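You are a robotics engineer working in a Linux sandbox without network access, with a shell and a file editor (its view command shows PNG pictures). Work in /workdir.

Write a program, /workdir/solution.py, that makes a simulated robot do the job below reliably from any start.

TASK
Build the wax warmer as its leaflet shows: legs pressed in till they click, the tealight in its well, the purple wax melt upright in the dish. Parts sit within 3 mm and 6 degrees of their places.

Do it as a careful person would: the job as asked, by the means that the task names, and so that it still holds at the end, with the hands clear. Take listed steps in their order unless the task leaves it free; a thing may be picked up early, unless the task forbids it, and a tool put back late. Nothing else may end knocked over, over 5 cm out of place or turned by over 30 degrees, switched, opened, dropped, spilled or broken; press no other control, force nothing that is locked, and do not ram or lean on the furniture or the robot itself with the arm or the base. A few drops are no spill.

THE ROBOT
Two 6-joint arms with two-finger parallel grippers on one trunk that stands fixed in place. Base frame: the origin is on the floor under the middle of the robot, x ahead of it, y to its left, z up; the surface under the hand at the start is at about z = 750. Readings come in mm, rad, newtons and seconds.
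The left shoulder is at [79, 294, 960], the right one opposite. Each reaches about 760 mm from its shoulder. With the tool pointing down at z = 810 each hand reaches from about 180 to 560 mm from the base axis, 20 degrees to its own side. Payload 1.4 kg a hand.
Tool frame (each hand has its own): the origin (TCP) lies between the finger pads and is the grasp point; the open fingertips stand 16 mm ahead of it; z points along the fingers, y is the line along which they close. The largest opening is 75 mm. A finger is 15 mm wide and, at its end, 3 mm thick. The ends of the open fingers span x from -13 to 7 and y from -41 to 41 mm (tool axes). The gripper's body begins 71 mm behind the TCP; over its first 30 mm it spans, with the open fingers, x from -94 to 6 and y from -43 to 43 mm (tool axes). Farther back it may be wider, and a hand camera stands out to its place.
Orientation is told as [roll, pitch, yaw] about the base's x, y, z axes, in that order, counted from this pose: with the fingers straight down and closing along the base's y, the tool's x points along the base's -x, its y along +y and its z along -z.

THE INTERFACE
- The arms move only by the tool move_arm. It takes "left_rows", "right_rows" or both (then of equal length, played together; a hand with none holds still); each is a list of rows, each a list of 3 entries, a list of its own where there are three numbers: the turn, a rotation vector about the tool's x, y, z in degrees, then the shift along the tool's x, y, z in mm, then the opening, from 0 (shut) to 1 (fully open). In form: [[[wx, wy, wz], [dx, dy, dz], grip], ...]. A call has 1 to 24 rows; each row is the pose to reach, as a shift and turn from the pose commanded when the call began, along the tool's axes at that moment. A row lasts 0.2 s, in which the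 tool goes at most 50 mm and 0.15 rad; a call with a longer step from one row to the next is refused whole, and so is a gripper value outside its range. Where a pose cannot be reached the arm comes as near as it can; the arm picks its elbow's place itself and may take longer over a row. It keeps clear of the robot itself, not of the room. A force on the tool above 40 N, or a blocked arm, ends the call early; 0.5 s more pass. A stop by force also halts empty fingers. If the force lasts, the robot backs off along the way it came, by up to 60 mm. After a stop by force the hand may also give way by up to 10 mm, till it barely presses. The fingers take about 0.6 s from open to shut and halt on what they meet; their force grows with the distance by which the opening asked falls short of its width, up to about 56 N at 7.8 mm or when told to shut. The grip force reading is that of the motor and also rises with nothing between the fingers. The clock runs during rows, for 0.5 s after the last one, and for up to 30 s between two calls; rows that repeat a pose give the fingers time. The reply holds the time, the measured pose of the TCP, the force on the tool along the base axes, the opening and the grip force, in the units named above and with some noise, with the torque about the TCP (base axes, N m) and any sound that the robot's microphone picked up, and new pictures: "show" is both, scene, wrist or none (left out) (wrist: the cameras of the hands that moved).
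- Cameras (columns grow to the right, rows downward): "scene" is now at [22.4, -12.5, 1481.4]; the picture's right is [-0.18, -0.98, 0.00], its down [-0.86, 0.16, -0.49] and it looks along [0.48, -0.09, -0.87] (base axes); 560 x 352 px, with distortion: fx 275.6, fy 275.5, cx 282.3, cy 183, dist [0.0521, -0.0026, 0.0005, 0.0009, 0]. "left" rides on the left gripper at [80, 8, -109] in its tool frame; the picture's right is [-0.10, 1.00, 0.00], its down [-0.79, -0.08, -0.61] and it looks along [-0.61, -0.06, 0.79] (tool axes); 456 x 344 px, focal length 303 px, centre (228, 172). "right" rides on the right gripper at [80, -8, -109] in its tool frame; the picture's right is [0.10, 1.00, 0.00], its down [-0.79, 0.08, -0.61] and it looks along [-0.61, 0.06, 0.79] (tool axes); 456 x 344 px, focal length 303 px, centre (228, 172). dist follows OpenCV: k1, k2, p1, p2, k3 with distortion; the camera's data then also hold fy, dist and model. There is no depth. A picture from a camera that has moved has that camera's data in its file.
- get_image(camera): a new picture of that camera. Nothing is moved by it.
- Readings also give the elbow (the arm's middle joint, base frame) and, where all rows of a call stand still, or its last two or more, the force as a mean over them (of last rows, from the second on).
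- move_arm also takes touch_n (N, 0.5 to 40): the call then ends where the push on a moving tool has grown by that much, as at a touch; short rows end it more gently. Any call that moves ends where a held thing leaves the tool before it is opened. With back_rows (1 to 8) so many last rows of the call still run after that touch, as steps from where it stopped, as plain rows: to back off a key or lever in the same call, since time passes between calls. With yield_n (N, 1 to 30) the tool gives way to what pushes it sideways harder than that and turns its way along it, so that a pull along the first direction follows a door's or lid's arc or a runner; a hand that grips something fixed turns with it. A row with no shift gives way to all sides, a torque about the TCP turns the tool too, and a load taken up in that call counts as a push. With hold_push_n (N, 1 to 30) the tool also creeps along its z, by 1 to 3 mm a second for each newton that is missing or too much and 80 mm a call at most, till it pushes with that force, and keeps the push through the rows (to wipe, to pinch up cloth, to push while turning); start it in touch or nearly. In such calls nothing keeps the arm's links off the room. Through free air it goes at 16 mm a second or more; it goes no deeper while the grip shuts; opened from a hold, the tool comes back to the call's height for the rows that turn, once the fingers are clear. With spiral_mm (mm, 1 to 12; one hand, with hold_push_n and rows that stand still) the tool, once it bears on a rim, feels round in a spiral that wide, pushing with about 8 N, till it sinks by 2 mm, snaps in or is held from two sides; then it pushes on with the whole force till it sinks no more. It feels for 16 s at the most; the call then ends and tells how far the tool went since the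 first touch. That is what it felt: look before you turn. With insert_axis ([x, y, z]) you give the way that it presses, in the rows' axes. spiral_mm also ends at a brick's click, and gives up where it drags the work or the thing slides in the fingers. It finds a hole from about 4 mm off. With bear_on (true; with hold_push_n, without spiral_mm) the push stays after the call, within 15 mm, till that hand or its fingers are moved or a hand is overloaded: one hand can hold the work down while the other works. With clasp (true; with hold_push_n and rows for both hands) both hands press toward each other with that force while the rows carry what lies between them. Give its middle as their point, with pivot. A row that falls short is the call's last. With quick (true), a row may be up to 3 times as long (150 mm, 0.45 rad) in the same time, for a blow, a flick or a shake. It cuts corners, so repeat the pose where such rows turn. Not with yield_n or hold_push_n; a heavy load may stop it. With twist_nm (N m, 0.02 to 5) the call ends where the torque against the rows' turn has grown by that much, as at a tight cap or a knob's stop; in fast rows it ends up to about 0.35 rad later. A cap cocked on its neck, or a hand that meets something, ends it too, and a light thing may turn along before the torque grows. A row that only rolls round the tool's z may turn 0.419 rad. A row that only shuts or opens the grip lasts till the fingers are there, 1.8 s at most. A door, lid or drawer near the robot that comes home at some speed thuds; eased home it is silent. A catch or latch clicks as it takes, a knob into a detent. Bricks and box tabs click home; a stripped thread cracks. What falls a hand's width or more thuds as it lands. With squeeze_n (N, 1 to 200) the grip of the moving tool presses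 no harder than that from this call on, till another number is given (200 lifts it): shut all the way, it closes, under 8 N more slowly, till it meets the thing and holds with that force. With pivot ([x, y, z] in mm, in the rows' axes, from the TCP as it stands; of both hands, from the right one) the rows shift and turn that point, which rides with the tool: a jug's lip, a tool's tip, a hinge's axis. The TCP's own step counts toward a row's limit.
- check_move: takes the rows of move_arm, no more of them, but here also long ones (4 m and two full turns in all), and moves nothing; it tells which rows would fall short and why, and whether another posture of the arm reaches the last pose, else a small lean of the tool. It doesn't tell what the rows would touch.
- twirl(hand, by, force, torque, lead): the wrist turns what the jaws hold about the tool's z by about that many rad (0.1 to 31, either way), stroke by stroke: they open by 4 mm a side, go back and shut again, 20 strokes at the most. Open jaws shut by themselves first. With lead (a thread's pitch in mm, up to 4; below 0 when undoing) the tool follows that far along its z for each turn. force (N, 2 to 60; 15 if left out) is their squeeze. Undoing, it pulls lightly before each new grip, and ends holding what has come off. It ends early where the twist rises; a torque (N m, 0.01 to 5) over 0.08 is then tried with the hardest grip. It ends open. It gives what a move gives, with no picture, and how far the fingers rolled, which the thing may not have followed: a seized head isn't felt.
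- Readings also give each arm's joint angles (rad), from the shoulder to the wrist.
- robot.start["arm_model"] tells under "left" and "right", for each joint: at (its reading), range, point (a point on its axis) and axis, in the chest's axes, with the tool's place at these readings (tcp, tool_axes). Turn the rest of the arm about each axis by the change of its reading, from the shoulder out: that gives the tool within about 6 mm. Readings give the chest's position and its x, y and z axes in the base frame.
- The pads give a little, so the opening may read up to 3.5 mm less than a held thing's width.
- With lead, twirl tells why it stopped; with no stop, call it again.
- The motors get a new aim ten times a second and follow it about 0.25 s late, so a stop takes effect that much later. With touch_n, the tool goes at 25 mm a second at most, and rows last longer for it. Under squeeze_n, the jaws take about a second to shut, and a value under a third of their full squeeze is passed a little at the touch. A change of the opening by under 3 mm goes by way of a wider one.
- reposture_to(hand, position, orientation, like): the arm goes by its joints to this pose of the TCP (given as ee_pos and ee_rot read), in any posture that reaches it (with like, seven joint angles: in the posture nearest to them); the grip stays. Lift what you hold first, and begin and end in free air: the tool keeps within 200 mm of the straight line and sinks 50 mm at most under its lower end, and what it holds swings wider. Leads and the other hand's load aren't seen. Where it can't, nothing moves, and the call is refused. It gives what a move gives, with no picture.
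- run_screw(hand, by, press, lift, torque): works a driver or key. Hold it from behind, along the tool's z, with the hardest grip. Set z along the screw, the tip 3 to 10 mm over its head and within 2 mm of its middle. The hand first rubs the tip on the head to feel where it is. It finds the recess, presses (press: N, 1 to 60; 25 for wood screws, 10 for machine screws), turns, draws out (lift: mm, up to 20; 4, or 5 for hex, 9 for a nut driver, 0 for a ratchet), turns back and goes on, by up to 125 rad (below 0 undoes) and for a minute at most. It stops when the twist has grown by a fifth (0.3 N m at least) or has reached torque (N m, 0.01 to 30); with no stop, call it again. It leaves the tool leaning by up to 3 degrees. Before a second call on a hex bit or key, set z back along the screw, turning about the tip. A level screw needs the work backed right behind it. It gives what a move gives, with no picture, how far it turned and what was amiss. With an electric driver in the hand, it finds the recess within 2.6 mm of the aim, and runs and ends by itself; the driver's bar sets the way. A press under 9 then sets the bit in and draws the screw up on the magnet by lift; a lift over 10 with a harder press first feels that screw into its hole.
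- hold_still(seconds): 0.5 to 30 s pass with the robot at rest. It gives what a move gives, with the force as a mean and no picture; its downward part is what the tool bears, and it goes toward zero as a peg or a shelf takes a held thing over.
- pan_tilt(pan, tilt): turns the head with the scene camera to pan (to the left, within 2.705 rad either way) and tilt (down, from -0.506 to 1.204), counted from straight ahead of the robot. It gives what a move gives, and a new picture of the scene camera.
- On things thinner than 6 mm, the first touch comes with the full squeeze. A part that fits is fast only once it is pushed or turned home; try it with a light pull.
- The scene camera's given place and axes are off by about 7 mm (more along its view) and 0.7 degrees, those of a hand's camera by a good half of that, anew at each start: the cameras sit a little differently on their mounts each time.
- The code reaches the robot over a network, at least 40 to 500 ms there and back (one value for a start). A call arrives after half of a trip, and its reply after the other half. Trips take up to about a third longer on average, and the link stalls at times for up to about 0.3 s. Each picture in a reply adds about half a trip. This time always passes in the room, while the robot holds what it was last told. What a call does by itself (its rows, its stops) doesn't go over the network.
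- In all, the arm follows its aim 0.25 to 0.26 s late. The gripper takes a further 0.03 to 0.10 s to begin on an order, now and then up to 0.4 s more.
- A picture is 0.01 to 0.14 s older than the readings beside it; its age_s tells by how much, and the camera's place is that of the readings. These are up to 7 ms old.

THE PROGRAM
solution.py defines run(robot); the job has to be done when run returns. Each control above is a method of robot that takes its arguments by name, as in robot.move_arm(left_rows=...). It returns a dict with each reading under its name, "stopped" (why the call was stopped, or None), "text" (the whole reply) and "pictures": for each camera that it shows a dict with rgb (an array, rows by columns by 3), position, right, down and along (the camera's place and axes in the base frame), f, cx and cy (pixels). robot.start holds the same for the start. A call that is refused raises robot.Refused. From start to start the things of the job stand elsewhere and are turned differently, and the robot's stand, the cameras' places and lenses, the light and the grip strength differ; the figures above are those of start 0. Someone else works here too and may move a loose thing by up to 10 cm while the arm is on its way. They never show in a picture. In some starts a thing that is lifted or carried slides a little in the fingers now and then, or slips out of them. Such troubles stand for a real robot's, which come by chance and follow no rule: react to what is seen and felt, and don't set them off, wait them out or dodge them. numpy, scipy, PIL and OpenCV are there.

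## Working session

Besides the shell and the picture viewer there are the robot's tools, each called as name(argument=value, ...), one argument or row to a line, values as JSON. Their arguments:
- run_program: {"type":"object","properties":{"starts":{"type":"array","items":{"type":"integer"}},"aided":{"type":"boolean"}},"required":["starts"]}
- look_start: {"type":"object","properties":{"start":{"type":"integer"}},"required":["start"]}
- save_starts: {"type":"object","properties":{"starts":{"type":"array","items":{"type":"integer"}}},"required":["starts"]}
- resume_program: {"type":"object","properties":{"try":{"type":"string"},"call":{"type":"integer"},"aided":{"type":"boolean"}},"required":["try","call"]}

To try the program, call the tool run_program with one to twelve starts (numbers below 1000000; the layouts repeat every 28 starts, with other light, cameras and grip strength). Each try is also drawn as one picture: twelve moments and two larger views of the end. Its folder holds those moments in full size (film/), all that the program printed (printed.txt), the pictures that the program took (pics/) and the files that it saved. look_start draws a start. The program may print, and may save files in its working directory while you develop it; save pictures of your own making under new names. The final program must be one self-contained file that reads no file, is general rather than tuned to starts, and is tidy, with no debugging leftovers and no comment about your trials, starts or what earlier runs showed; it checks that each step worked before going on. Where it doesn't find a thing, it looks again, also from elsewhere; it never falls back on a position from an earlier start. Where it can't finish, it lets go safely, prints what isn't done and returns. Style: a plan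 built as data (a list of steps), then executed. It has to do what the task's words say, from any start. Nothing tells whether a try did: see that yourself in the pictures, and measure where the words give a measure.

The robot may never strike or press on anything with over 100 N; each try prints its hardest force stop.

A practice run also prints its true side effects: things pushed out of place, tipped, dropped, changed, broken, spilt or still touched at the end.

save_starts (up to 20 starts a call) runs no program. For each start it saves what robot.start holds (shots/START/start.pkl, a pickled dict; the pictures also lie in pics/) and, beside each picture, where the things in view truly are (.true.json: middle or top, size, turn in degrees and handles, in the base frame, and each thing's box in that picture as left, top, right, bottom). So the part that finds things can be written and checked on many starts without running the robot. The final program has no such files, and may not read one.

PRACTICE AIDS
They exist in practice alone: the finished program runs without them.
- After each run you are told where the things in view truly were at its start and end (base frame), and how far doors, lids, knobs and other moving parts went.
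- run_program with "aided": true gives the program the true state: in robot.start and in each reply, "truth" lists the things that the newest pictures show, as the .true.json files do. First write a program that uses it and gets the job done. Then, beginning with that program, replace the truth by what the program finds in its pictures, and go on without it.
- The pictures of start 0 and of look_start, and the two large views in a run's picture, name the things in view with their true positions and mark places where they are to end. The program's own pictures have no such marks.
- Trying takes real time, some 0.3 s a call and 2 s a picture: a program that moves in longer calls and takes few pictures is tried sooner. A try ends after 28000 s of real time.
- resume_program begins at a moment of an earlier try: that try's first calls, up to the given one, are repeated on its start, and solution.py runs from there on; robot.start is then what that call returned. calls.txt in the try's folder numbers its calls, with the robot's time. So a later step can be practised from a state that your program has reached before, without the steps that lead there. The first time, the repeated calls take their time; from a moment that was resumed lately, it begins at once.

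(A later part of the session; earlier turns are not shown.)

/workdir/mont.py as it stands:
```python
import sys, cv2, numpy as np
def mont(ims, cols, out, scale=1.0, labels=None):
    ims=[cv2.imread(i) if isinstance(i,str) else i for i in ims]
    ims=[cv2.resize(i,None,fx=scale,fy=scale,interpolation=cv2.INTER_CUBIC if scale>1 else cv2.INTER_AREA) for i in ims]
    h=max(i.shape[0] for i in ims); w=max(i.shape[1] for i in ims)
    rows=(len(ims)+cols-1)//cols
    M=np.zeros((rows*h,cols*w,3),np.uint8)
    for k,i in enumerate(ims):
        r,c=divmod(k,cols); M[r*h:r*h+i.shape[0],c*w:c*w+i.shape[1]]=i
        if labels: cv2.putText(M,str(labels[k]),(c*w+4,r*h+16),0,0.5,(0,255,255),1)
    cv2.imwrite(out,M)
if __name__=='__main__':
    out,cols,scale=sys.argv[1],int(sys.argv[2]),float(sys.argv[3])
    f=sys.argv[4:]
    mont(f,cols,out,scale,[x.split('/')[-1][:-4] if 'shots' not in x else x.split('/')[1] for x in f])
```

View /workdir/v/b.png

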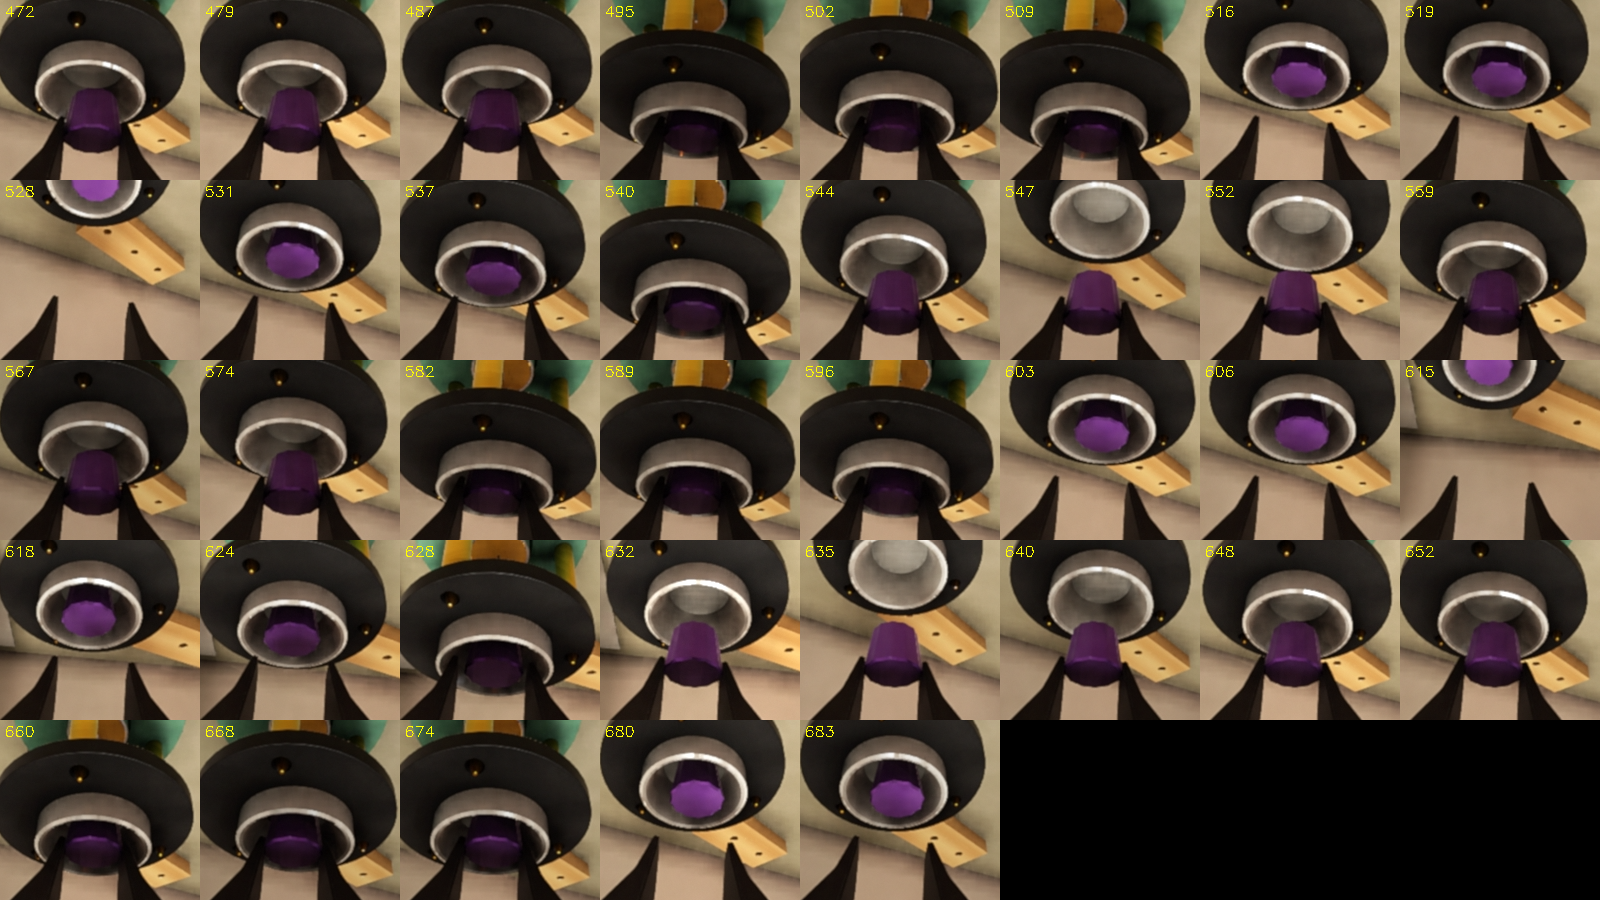

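run_program(
  starts=[645,674,704,733,763,792,822,851,881,910,940,979],
)

```text
start 645: the program ran to its end; ended at 728 s after 438 calls; force stops 0; side effects: none; picture: runs/056_start645/film.png
truly, at the start (base frame, mm): warmer base middle [519.0, -100.0, 761.0], turned 72.0 degrees; beeswax tealight middle [343.0, -426.0, 758.0], turned -101.0 degrees; dish ring middle [365.0, 86.0, 768.0], turned -39.0 degrees; warmer dish middle [325.0, -329.0, 763.0], turned -123.0 degrees; wax melt middle [343.0, -211.0, 762.0], turned 40.0 degrees; warmer leg middle [487.0, 112.0, 810.0], turned 115.0 degrees; warmer leg middle [508.0, 66.0, 810.0], turned 115.0 degrees; warmer leg middle [530.0, 21.0, 810.0], turned 115.0 degrees; ring rest middle [365.0, 86.0, 757.0], turned -59.0 degrees; leg block middle [508.0, 66.0, 761.0], turned -65.0 degrees; wax warmer leaflet middle [536.0, -400.0, 883.0], turned -90.0 degrees; pin block middle [230.0, 470.0, 767.0], turned -90.0 degrees
truly, at the end (base frame, mm): warmer base middle [519.0, -101.0, 761.0], turned 73.0 degrees; beeswax tealight middle [519.0, -102.0, 775.0], turned -51.0 degrees; dish ring middle [519.0, -101.0, 851.0], turned -48.0 degrees; warmer dish middle [519.0, -100.0, 854.0], turned -84.0 degrees; wax melt middle [518.0, -101.0, 858.0], turned 38.0 degrees; warmer leg middle [549.0, -73.0, 810.0], turned 103.0 degrees; warmer leg middle [528.0, -141.0, 810.0], turned 92.0 degrees; warmer leg middle [480.0, -88.0, 810.0], turned 112.0 degrees; wick pin middle [229.0, 471.0, 807.0], turned 90.0 degrees; pin block middle [230.0, 470.0, 767.0], turned -90.0 degrees; ball mould leaflet middle [438.0, 610.0, 883.0], turned -90.0 degrees; wax warmer leaflet middle [536.0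, -400.0, 883.0], turned -90.0 degrees; mould tube middle [262.0, -877.0, 809.0], turned 90.0 degrees; mould tube middle [318.0, -877.0, 809.0], turned 90.0 degrees

start 674: the program ran to its end; ended at 748 s after 470 calls; force stops 0; side effects: none; picture: runs/056_start674/film.png
truly, at the start (base frame, mm): warmer base middle [499.0, -111.0, 761.0], turned -84.0 degrees; beeswax tealight middle [378.0, -420.0, 758.0], turned 140.0 degrees; dish ring middle [379.0, 64.0, 768.0], turned -76.0 degrees; warmer dish middle [342.0, -55.0, 763.0], turned 126.0 degrees; wax melt middle [382.0, -153.0, 762.0], turned -74.0 degrees; warmer leg middle [508.0, 145.0, 810.0], turned 118.0 degrees; warmer leg middle [531.0, 101.0, 810.0], turned 118.0 degrees; warmer leg middle [554.0, 57.0, 810.0], turned 118.0 degrees; wick pin middle [229.0, 471.0, 807.0], turned 90.0 degrees; pin block middle [230.0, 470.0, 767.0], turned -90.0 degrees; ball mould leaflet middle [438.0, 610.0, 883.0], turned -90.0 degrees; ring rest middle [379.0, 64.0, 757.0], turned -96.0 degrees; wax warmer leaflet middle [544.0, -410.0, 883.0], turned -90.0 degrees; leg block middle [531.0, 101.0, 761.0], turned -62.0 degrees
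truly, at the end (base frame, mm): warmer base middle [499.0, -111.0, 761.0], turned -84.0 degrees; beeswax tealight middle [499.0, -111.0, 775.0], turned 176.0 degrees; dish ring middle [500.0, -111.0, 851.0], turned -83.0 degrees; warmer dish middle [499.0, -111.0, 854.0], turned 102.0 degrees; wax melt middle [499.0, -111.0, 858.0], turned -69.0 degrees; warmer leg middle [541.0, -107.0, 810.0], turned 98.0 degrees; warmer leg middle [483.0, -149.0, 810.0], turned 87.0 degrees; warmer leg middle [475.0, -78.0, 810.0], turned 97.0 degrees; wick pin middle [229.0, 471.0, 807.0], turned 90.0 degrees; pin block middle [230.0, 470.0, 767.0], turned -90.0 degrees; ball mould leaflet middle [438.0, 610.0, 883.0], turned -90.0 degrees; wax warmer leaflet middle [544.0, -410.0, 883.0], turned -90.0 degrees; mould tube middle [262.0, -877.0, 809.0], turned 90.0 degrees; mould tube middle [318.0, -877.0, 809.0], turned 90.0 degrees

start 704: the program ran to its end; ended at 763 s after 476 calls; force stops 0; side effects: none; picture: runs/056_start704/film.png
truly, at the start (base frame, mm): warmer base middle [496.0, -43.0, 761.0], turned -55.0 degrees; beeswax tealight middle [296.0, -179.0, 758.0], turned -114.0 degrees; dish ring middle [279.0, 126.0, 768.0], turned -96.0 degrees; warmer dish middle [317.0, -94.0, 763.0], turned -114.0 degrees; wax melt middle [323.0, -295.0, 762.0], turned -177.0 degrees; warmer leg middle [473.0, 196.0, 810.0], turned 102.0 degrees; warmer leg middle [483.0, 147.0, 810.0], turned 102.0 degrees; warmer leg middle [493.0, 98.0, 810.0], turned 102.0 degrees; pin block middle [180.0, 520.0, 767.0], turned -90.0 degrees; ball mould leaflet middle [389.0, 660.0, 883.0], turned -90.0 degrees; wax warmer leaflet middle [494.0, -360.0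, 883.0], turned -90.0 degrees; clamp ring middle [50.0, 535.0, 767.0], turned 90.0 degrees; ring rest middle [279.0, 126.0, 757.0], turned -116.0 degrees; upper mould half middle [20.0, 650.0, 774.0], turned 90.0 degrees; leg block middle [483.0, 147.0, 761.0], turned -78.0 degrees
truly, at the end (base frame, mm): warmer base middle [496.0, -43.0, 761.0], turned -55.0 degrees; beeswax tealight middle [496.0, -43.0, 775.0], turned -89.0 degrees; dish ring middle [496.0, -43.0, 851.0], turned -55.0 degrees; warmer dish middle [496.0, -44.0, 854.0], turned -122.0 degrees; wax melt middle [496.0, -43.0, 858.0], turned -172.0 degrees; warmer leg middle [459.0, -26.0, 810.0], turned 85.0 degrees; warmer leg middle [499.0, -84.0, 810.0], turned -35.0 degrees; warmer leg middle [530.0, -20.0, 810.0], turned 63.0 degrees; wick pin middle [179.0, 521.0, 807.0], turned 90.0 degrees; pin block middle [180.0, 520.0, 767.0], turned -90.0 degrees; ball mould leaflet middle [389.0, 660.0, 883.0], turned -90.0 degrees; clamp ring middle [50.0, 535.0, 767.0], turned 90.0 degrees; upper mould half middle [20.0, 650.0, 774.0], turned 90.0 degrees; mould tube middle [212.0, -827.0, 809.0], turned 90.0 degrees; mould tube middle [268.0, -827.0, 809.0], turned 90.0 degrees; wax warmer leaflet middle [494.0, -360.0, 883.0], turned -90.0 degrees

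start 733: the program ran to its end; ended at 745 s after 466 calls; force stops 0; side effects: none; picture: runs/056_start733/film.png
truly, at the start (base frame, mm): warmer base middle [477.0, -95.0, 761.0], turned -113.0 degrees; beeswax tealight middle [361.0, -135.0, 758.0], turned 104.0 degrees; dish ring middle [368.0, 94.0, 768.0], turned -79.0 degrees; warmer dish middle [365.0, -313.0, 763.0], turned 11.0 degrees; wax melt middle [554.0, 58.0, 762.0], turned 133.0 degrees; warmer leg middle [479.0, 154.0, 810.0], turned 87.0 degrees; warmer leg middle [476.0, 104.0, 810.0], turned 87.0 degrees; warmer leg middle [474.0, 54.0, 810.0], turned 87.0 degrees; ring rest middle [368.0, 94.0, 757.0], turned -99.0 degrees; leg block middle [476.0, 104.0, 761.0], turned -93.0 degrees; wax warmer leaflet middle [524.0, -406.0, 883.0], turned -91.0 degrees; pin block middle [230.0, 470.0, 767.0], turned -90.0 degrees
truly, at the end (base frame, mm): warmer base middle [476.0, -95.0, 761.0], turned -113.0 degrees; beeswax tealight middle [476.0, -96.0, 775.0], turned 102.0 degrees; dish ring middle [477.0, -95.0, 851.0], turned -113.0 degrees; warmer dish middle [477.0, -95.0, 854.0], turned 40.0 degrees; wax melt middle [476.0, -95.0, 858.0], turned 121.0 degrees; warmer leg middle [444.0, -120.0, 810.0], turned 54.0 degrees; warmer leg middle [471.0, -54.0, 810.0], turned 127.0 degrees; wick pin middle [229.0, 471.0, 807.0], turned 90.0 degrees; pin block middle [230.0, 470.0, 767.0], turned -90.0 degrees; ball mould leaflet middle [439.0, 610.0, 883.0], turned -90.0 degrees; wax warmer leaflet middle [524.0, -406.0, 883.0], turned -91.0 degrees; mould tube middle [262.0, -877.0, 809.0], turned 90.0 degrees; mould tube middle [318.0, -877.0, 809.0], turned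 90.0 degrees

start 763: the program ran to its end; ended at 944 s after 557 calls; force stops 0; side effects: none; picture: runs/056_start763/film.png
truly, at the start (base frame, mm): warmer base middle [526.0, -19.0, 761.0], turned -93.0 degrees; beeswax tealight middle [312.0, -48.0, 758.0], turned 132.0 degrees; dish ring middle [353.0, 177.0, 768.0], turned -47.0 degrees; warmer dish middle [297.0, -334.0, 763.0], turned 100.0 degrees; wax melt middle [406.0, -74.0, 762.0], turned 52.0 degrees; warmer leg middle [510.0, 201.0, 810.0], turned 107.0 degrees; warmer leg middle [525.0, 153.0, 810.0], turned 107.0 degrees; warmer leg middle [539.0, 105.0, 810.0], turned 107.0 degrees; ring rest middle [353.0, 177.0, 757.0], turned -67.0 degrees; leg block middle [525.0, 153.0, 761.0], turned -73.0 degrees; wax warmer leaflet middle [539.0, -331.0, 883.0], turned -87.0 degrees; pin block middle [230.0, 520.0, 767.0], turned -90.0 degrees
truly, at the end (base frame, mm): warmer base middle [526.0, -19.0, 761.0], turned -93.0 degrees; beeswax tealight middle [527.0, -19.0, 775.0], turned 108.0 degrees; dish ring middle [526.0, -18.0, 851.0], turned -93.0 degrees; warmer dish middle [526.0, -18.0, 854.0], turned -176.0 degrees; wax melt middle [526.0, -18.0, 858.0], turned 68.0 degrees; warmer leg middle [504.0, -53.0, 810.0], turned 69.0 degrees; warmer leg middle [507.0, 18.0, 810.0], turned 95.0 degrees; wick pin middle [229.0, 521.0, 807.0], turned 90.0 degrees; pin block middle [230.0, 520.0, 767.0], turned -90.0 degrees; ball mould leaflet middle [439.0, 660.0, 883.0], turned -90.0 degrees; mould tube middle [262.0, -827.0, 809.0], turned 90.0 degrees; mould tube middle [318.0, -827.0, 809.0], turned 90.0 degrees; wax warmer leaflet middle [539.0, -331.0,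 883.0], turned -87.0 degrees; mould tube middle [262.0, -883.0, 809.0], turned 90.0 degrees; tube block middle [290.0, -855.0, 761.0], turned -90.0 degrees
the left arm was stopped in row 5 (left hand): the held thing left the tool; the commanded pose is now the measured one; trying again
the right arm was stopped in row 15 (right hand): the held thing left the tool; the commanded pose is now the measured one; trying again

start 792: the program ran to its end; ended at 804 s after 480 calls; force stops 0; side effects: none; picture: runs/056_start792/film.png
truly, at the start (base frame, mm): warmer base middle [466.0, -116.0, 761.0], turned -14.0 degrees; beeswax tealight middle [317.0, -83.0, 758.0], turned -161.0 degrees; dish ring middle [372.0, 72.0, 768.0], turned -50.0 degrees; warmer dish middle [359.0, -317.0, 763.0], turned 43.0 degrees; wax melt middle [579.0, 12.0, 762.0], turned 113.0 degrees; warmer leg middle [505.0, 165.0, 810.0], turned 92.0 degrees; warmer leg middle [507.0, 115.0, 810.0], turned 92.0 degrees; warmer leg middle [508.0, 65.0, 810.0], turned 92.0 degrees; wick pin middle [229.0, 471.0, 807.0], turned 90.0 degrees; pin block middle [230.0, 470.0, 767.0], turned -90.0 degrees; ball mould leaflet middle [439.0, 610.0, 883.0], turned -90.0 degrees; ring rest middle [372.0, 72.0, 757.0], turned -70.0 degrees; upper mould half middle [70.0, 600.0, 774.0], turned 90.0 degrees; leg block middle [507.0, 115.0, 761.0], turned -88.0 degrees; wax warmer leaflet middle [544.0, -410.0, 883.0], turned -90.0 degrees
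truly, at the end (base frame, mm): warmer base middle [466.0, -115.0, 761.0], turned -14.0 degrees; beeswax tealight middle [466.0, -116.0, 775.0], turned -175.0 degrees; dish ring middle [466.0, -116.0, 851.0], turned -134.0 degrees; warmer dish middle [466.0, -116.0, 854.0], turned 71.0 degrees; wax melt middle [466.0, -115.0, 858.0], turned 100.0 degrees; warmer leg middle [427.0, -127.0, 810.0], turned 55.0 degrees; warmer leg middle [476.0, -76.0, 810.0], turned 126.0 degrees; wick pin middle [229.0, 471.0, 807.0], turned 90.0 degrees; pin block middle [230.0, 470.0, 767.0], turned -90.0 degrees; ball mould leaflet middle [439.0, 610.0, 883.0], turned -90.0 degrees; wax warmer leaflet middle [544.0, -410.0, 883.0], turned -90.0 degrees; mould tube middle [262.0, -877.0, 809.0], turned 90.0 degrees; mould tube middle [318.0, -877.0, 809.0], turned 90.0 degrees

start 822: the program ran to its end; ended at 724 s after 457 calls; force stops 0; side effects: none; picture: runs/056_start822/film.png
truly, at the start (base frame, mm): warmer base middle [449.0, -93.0, 761.0], turned -67.0 degrees; beeswax tealight middle [329.0, -162.0, 758.0], turned -167.0 degrees; dish ring middle [331.0, 67.0, 768.0], turned -98.0 degrees; warmer dish middle [303.0, -416.0, 763.0], turned 125.0 degrees; wax melt middle [336.0, -296.0, 762.0], turned -115.0 degrees; warmer leg middle [581.0, 65.0, 810.0], turned 92.0 degrees; warmer leg middle [583.0, 15.0, 810.0], turned 92.0 degrees; warmer leg middle [585.0, -35.0, 810.0], turned 92.0 degrees; ring rest middle [331.0, 67.0, 757.0], turned -118.0 degrees; wax warmer leaflet middle [473.0, -400.0, 883.0], turned -90.0 degrees; leg block middle [583.0, 15.0, 761.0], turned -88.0 degrees; pin block middle [230.0, 470.0, 767.0],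 turned -90.0 degrees
truly, at the end (base frame, mm): warmer base middle [449.0, -92.0, 761.0], turned -67.0 degrees; beeswax tealight middle [450.0, -92.0, 775.0], turned -173.0 degrees; dish ring middle [450.0, -92.0, 851.0], turned -67.0 degrees; warmer dish middle [448.0, -93.0, 854.0], turned -172.0 degrees; wax melt middle [448.0, -93.0, 858.0], turned -91.0 degrees; warmer leg middle [444.0, -133.0, 810.0], turned 46.0 degrees; warmer leg middle [487.0, -76.0, 810.0], turned 62.0 degrees; warmer leg middle [416.0, -68.0, 810.0], turned 122.0 degrees; wick pin middle [229.0, 471.0, 807.0], turned 90.0 degrees; pin block middle [230.0, 470.0, 767.0], turned -90.0 degrees; ball mould leaflet middle [439.0, 610.0, 883.0], turned -90.0 degrees; wax warmer leaflet middle [473.0, -400.0, 883.0], turned -90.0 degrees; mould tube middle [262.0, -877.0, 809.0], turned 90.0 degrees; mould tube middle [318.0, -877.0, 809.0], turned 90.0 degrees
the right arm was stopped in row 5 (right hand): the held thing left the tool; the commanded pose is now the measured one; trying again

start 851: the program ran to its end; ended at 775 s after 416 calls; force stops 0; side effects: none; picture: runs/056_start851/film.png
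truly, at the start (base frame, mm): warmer base middle [537.0, -201.0, 761.0], turned 104.0 degrees; beeswax tealight middle [384.0, -180.0, 758.0], turned -19.0 degrees; dish ring middle [464.0, 23.0, 768.0], turned -50.0 degrees; warmer dish middle [382.0, -494.0, 763.0], turned -63.0 degrees; wax melt middle [361.0, -55.0, 762.0], turned 87.0 degrees; warmer leg middle [645.0, 10.0, 810.0], turned 92.0 degrees; warmer leg middle [647.0, -40.0, 810.0], turned 92.0 degrees; warmer leg middle [649.0, -90.0, 810.0], turned 92.0 degrees; ring rest middle [464.0, 23.0, 757.0], turned -70.0 degrees; wick pin middle [279.0, 371.0, 807.0], turned 90.0 degrees; pin block middle [280.0, 370.0, 767.0], turned -90.0 degrees; leg block middle [647.0, -40.0, 761.0], turned -88.0 degrees; wax warmer leaflet middle [570.0, -500.0, 883.0], turned -87.0 degrees
truly, at the end (base frame, mm): warmer base middle [538.0, -202.0, 761.0], turned 104.0 degrees; beeswax tealight middle [538.0, -202.0, 775.0], turned -25.0 degrees; dish ring middle [538.0, -202.0, 851.0], turned -136.0 degrees; warmer dish middle [539.0, -202.0, 854.0], turned -24.0 degrees; wax melt middle [539.0, -202.0, 858.0], turned 59.0 degrees; warmer leg middle [567.0, -231.0, 810.0], turned 84.0 degrees; warmer leg middle [550.0, -162.0, 810.0], turned 106.0 degrees; warmer leg middle [498.0, -212.0, 810.0], turned 95.0 degrees; wick pin middle [279.0, 371.0, 807.0], turned 90.0 degrees; pin block middle [280.0, 370.0, 767.0], turned -90.0 degrees; ball mould leaflet middle [489.0, 510.0, 883.0], turned -90.0 degrees; wax warmer leaflet middle [570.0, -500.0, 883.0], turned -87.0 degrees

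start 881: the program ran to its end; ended at 798 s after 420 calls; force stops 0; side effects: none; picture: runs/056_start881/film.png
truly, at the start (base frame, mm): warmer base middle [484.0, -35.0, 761.0], turned 152.0 degrees; beeswax tealight middle [323.0, -177.0, 758.0], turned -27.0 degrees; dish ring middle [274.0, 146.0, 768.0], turned -83.0 degrees; warmer dish middle [233.0, -32.0, 763.0], turned 150.0 degrees; wax melt middle [377.0, 30.0, 762.0], turned 5.0 degrees; warmer leg middle [433.0, 198.0, 810.0], turned 92.0 degrees; warmer leg middle [435.0, 148.0, 810.0], turned 92.0 degrees; warmer leg middle [437.0, 98.0, 810.0], turned 92.0 degrees; ring rest middle [274.0, 146.0, 757.0], turned -103.0 degrees; leg block middle [435.0, 148.0, 761.0], turned -88.0 degrees; wax warmer leaflet middle [494.0, -360.0, 883.0], turned -90.0 degrees
truly, at the end (base frame, mm): warmer base middle [484.0, -35.0, 761.0], turned 152.0 degrees; beeswax tealight middle [483.0, -35.0, 775.0], turned -3.0 degrees; dish ring middle [484.0, -35.0, 851.0], turned -88.0 degrees; warmer dish middle [485.0, -35.0, 854.0], turned 35.0 degrees; wax melt middle [485.0, -35.0, 858.0], turned 8.0 degrees; warmer leg middle [463.0, -1.0, 810.0], turned 72.0 degrees; warmer leg middle [465.0, -72.0, 810.0], turned 33.0 degrees; warmer leg middle [525.0, -34.0, 810.0], turned 53.0 degrees; wick pin middle [179.0, 521.0, 807.0], turned 90.0 degrees; pin block middle [180.0, 520.0, 767.0], turned -90.0 degrees; ball mould leaflet middle [388.0, 660.0, 883.0], turned -90.0 degrees; clamp ring middle [50.0, 535.0, 767.0], turned 90.0 degrees; upper mould half middle [20.0, 650.0, 774.0], turned 90.0 degrees; mould tube middle [212.0, -827.0, 809.0], turned 90.0 degrees; mould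 tube middle [268.0, -827.0, 809.0], turned 90.0 degrees; wax warmer leaflet middle [494.0, -360.0, 883.0], turned -90.0 degrees

start 910: the program ran to its end; ended at 617 s after 431 calls; force stops 0; side effects: none; picture: runs/056_start910/film.png
truly, at the start (base frame, mm): warmer base middle [437.0, 69.0, 761.0], turned 176.0 degrees; beeswax tealight middle [447.0, -64.0, 758.0], turned -88.0 degrees; dish ring middle [404.0, 251.0, 768.0], turned -40.0 degrees; warmer dish middle [389.0, -144.0, 763.0], turned -166.0 degrees; wax melt middle [396.0, -264.0, 762.0], turned -27.0 degrees; warmer leg middle [602.0, 182.0, 810.0], turned 104.0 degrees; warmer leg middle [615.0, 133.0, 810.0], turned 104.0 degrees; warmer leg middle [627.0, 85.0, 810.0], turned 104.0 degrees; ring rest middle [404.0, 251.0, 757.0], turned -60.0 degrees; leg block middle [615.0, 133.0, 761.0], turned -76.0 degrees; wax warmer leaflet middle [596.0, -255.0, 883.0], turned -91.0 degrees
truly, at the end (base frame, mm): warmer base middle [437.0, 69.0, 761.0], turned 176.0 degrees; beeswax tealight middle [438.0, 68.0, 775.0], turned -71.0 degrees; dish ring middle [439.0, 70.0, 851.0], turned -65.0 degrees; warmer dish middle [438.0, 69.0, 854.0], turned -148.0 degrees; wax melt middle [438.0, 69.0, 858.0], turned 9.0 degrees; warmer leg middle [475.0, 87.0, 810.0], turned 96.0 degrees; warmer leg middle [434.0, 28.0, 810.0], turned 114.0 degrees; warmer leg middle [404.0, 93.0, 810.0], turned 89.0 degrees; wick pin middle [279.0, 621.0, 807.0], turned 90.0 degrees; clamp ring middle [150.0, 635.0, 767.0], turned 90.0 degrees; pin block middle [280.0, 620.0, 767.0], turned -90.0 degrees; mould tube middle [312.0, -727.0, 809.0], turned 90.0 degrees; mould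 tube middle [368.0, -727.0, 809.0], turned 90.0 degrees; mould tube middle [312.0, -783.0, 809.0], turned 90.0 degrees; thumb nut middle [220.0, -780.0, 758.0], turned 90.0 degrees; mould tube middle [368.0, -783.0, 809.0], turned 90.0 degrees

start 940: the program ran to its end; ended at 713 s after 433 calls; force stops 0; side effects: none; picture: runs/056_start940/film.png
truly, at the start (base frame, mm): warmer base middle [515.0, -24.0, 761.0], turned -80.0 degrees; beeswax tealight middle [415.0, -145.0, 758.0], turned -10.0 degrees; dish ring middle [396.0, 132.0, 768.0], turned -58.0 degrees; warmer dish middle [385.0, -327.0, 763.0], turned 79.0 degrees; wax melt middle [460.0, -336.0, 762.0], turned 139.0 degrees; warmer leg middle [529.0, 185.0, 810.0], turned 102.0 degrees; warmer leg middle [539.0, 136.0, 810.0], turned 102.0 degrees; warmer leg middle [549.0, 87.0, 810.0], turned 102.0 degrees; ring rest middle [396.0, 132.0, 757.0], turned -78.0 degrees; leg block middle [539.0, 136.0, 761.0], turned -78.0 degrees; wax warmer leaflet middle [594.0, -360.0, 883.0], turned -90.0 degrees; pin block middle [280.0, 520.0, 767.0], turned -90.0 degrees
truly, at the end (base frame, mm): warmer base middle [515.0, -24.0, 761.0], turned -80.0 degrees; beeswax tealight middle [515.0, -25.0, 775.0], turned -3.0 degrees; dish ring middle [515.0, -23.0, 851.0], turned -80.0 degrees; warmer dish middle [514.0, -24.0, 854.0], turned 106.0 degrees; wax melt middle [514.0, -25.0, 858.0], turned 167.0 degrees; warmer leg middle [489.0, 8.0, 810.0], turned 77.0 degrees; warmer leg middle [501.0, -63.0, 810.0], turned 139.0 degrees; warmer leg middle [555.0, -17.0, 810.0], turned 88.0 degrees; wick pin middle [279.0, 521.0, 807.0], turned 90.0 degrees; clamp ring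 middle [150.0, 535.0, 767.0], turned 90.0 degrees; pin block middle [280.0, 520.0, 767.0], turned -90.0 degrees; ball mould leaflet middle [488.0, 660.0, 883.0], turned -90.0 degrees; mould tube middle [312.0, -827.0, 809.0], turned 90.0 degrees; mould tube middle [368.0, -827.0, 809.0], turned 90.0 degrees; mould tube middle [312.0, -883.0, 809.0], turned 90.0 degrees

start 979: the program ran to its end; ended at 656 s after 433 calls; force stops 0; side effects: none; picture: runs/056_start979/film.png
truly, at the start (base frame, mm): warmer base middle [477.0, -110.0, 761.0], turned -87.0 degrees; beeswax tealight middle [422.0, -415.0, 758.0], turned -57.0 degrees; dish ring middle [433.0, 84.0, 768.0], turned -37.0 degrees; warmer dish middle [400.0, -283.0, 763.0], turned 115.0 degrees; wax melt middle [359.0, -130.0, 762.0], turned -136.0 degrees; warmer leg middle [626.0, 80.0, 810.0], turned 88.0 degrees; warmer leg middle [624.0, 30.0, 810.0], turned 88.0 degrees; warmer leg middle [622.0, -20.0, 810.0], turned 88.0 degrees; wick pin middle [279.0, 471.0, 807.0], turned 90.0 degrees; pin block middle [280.0, 470.0, 767.0], turned -90.0 degrees; ball mould leaflet middle [489.0, 610.0, 883.0], turned -90.0 degrees; wax warmer leaflet middle [574.0, -403.0, 883.0], turned -93.0 degrees; ring rest middle [433.0, 84.0, 757.0], turned -57.0 degrees; leg block middle [624.0, 30.0, 761.0], turned -92.0 degrees
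truly, at the end (base frame, mm): warmer base middle [478.0, -110.0, 761.0], turned -87.0 degrees; beeswax tealight middle [478.0, -111.0, 775.0], turned -13.0 degrees; dish ring middle [477.0, -109.0, 851.0], turned -87.0 degrees; warmer dish middle [477.0, -110.0, 854.0], turned 137.0 degrees; wax melt middle [477.0, -110.0, 858.0], turned -145.0 degrees; warmer leg middle [455.0, -75.0, 810.0], turned 59.0 degrees; warmer leg middle [459.0, -146.0, 810.0], turned 82.0 degrees; warmer leg middle [519.0, -108.0, 810.0], turned 81.0 degrees; wick pin middle [279.0, 471.0, 807.0], turned 90.0 degrees; pin block middle [280.0, 470.0, 767.0], turned -90.0 degrees; ball mould leaflet middle [489.0, 610.0, 883.0], turned -90.0 degrees
```

```bash
cd /workdir; cmp solution.py runs/056_start979/solution.py && cmp solution.py core.py && echo same; python3 - <<'E'
import cv2,glob
from mont import mont
ims=[];lab=[]
for r in sorted(glob.glob('runs/056_*')):
    ps=[p for p in sorted(glob.glob(r+'/pics/*.png')) if 'scene' not in p]
    ims.append(cv2.resize(cv2.imread(ps[-1])[0:150,138:318],None,fx=1.35,fy=1.35,interpolation=cv2.INTER_CUBIC)); lab.append(r[-3:])
mont(ims,6,'v/a.png',1,lab)
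ims=[];lab=[]
for s in (763,822):
    for p in sorted(glob.glob(f'runs/056_start{s}/pics/*_scene.png'))[4:]:
        ims.append(cv2.imread(p)[110:250,160:420]); lab.append(f'{s} '+p.split('/')[-1][:3])
mont(ims,6,'v/b.png',1,lab)
E
```

```text
same
```

View /workdir/v/a.png

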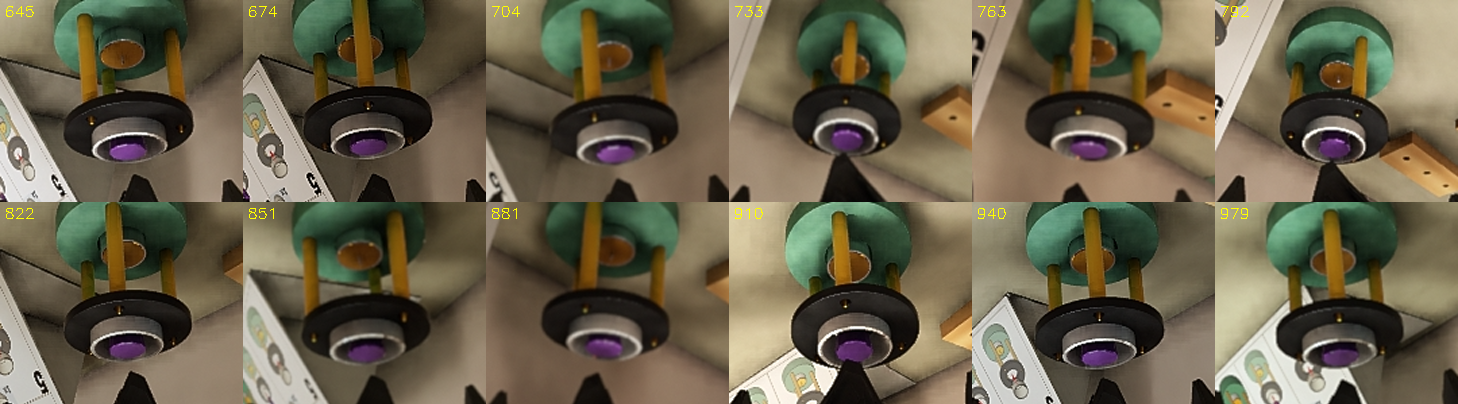

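View /workdir/v/b.png

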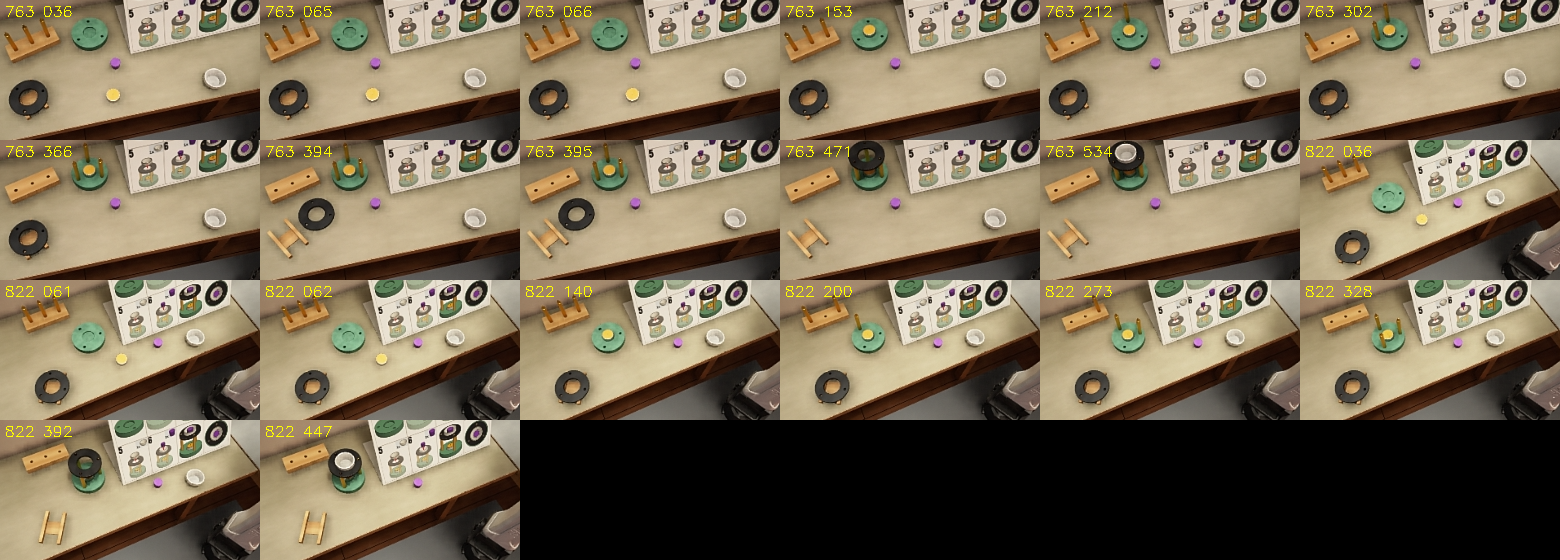

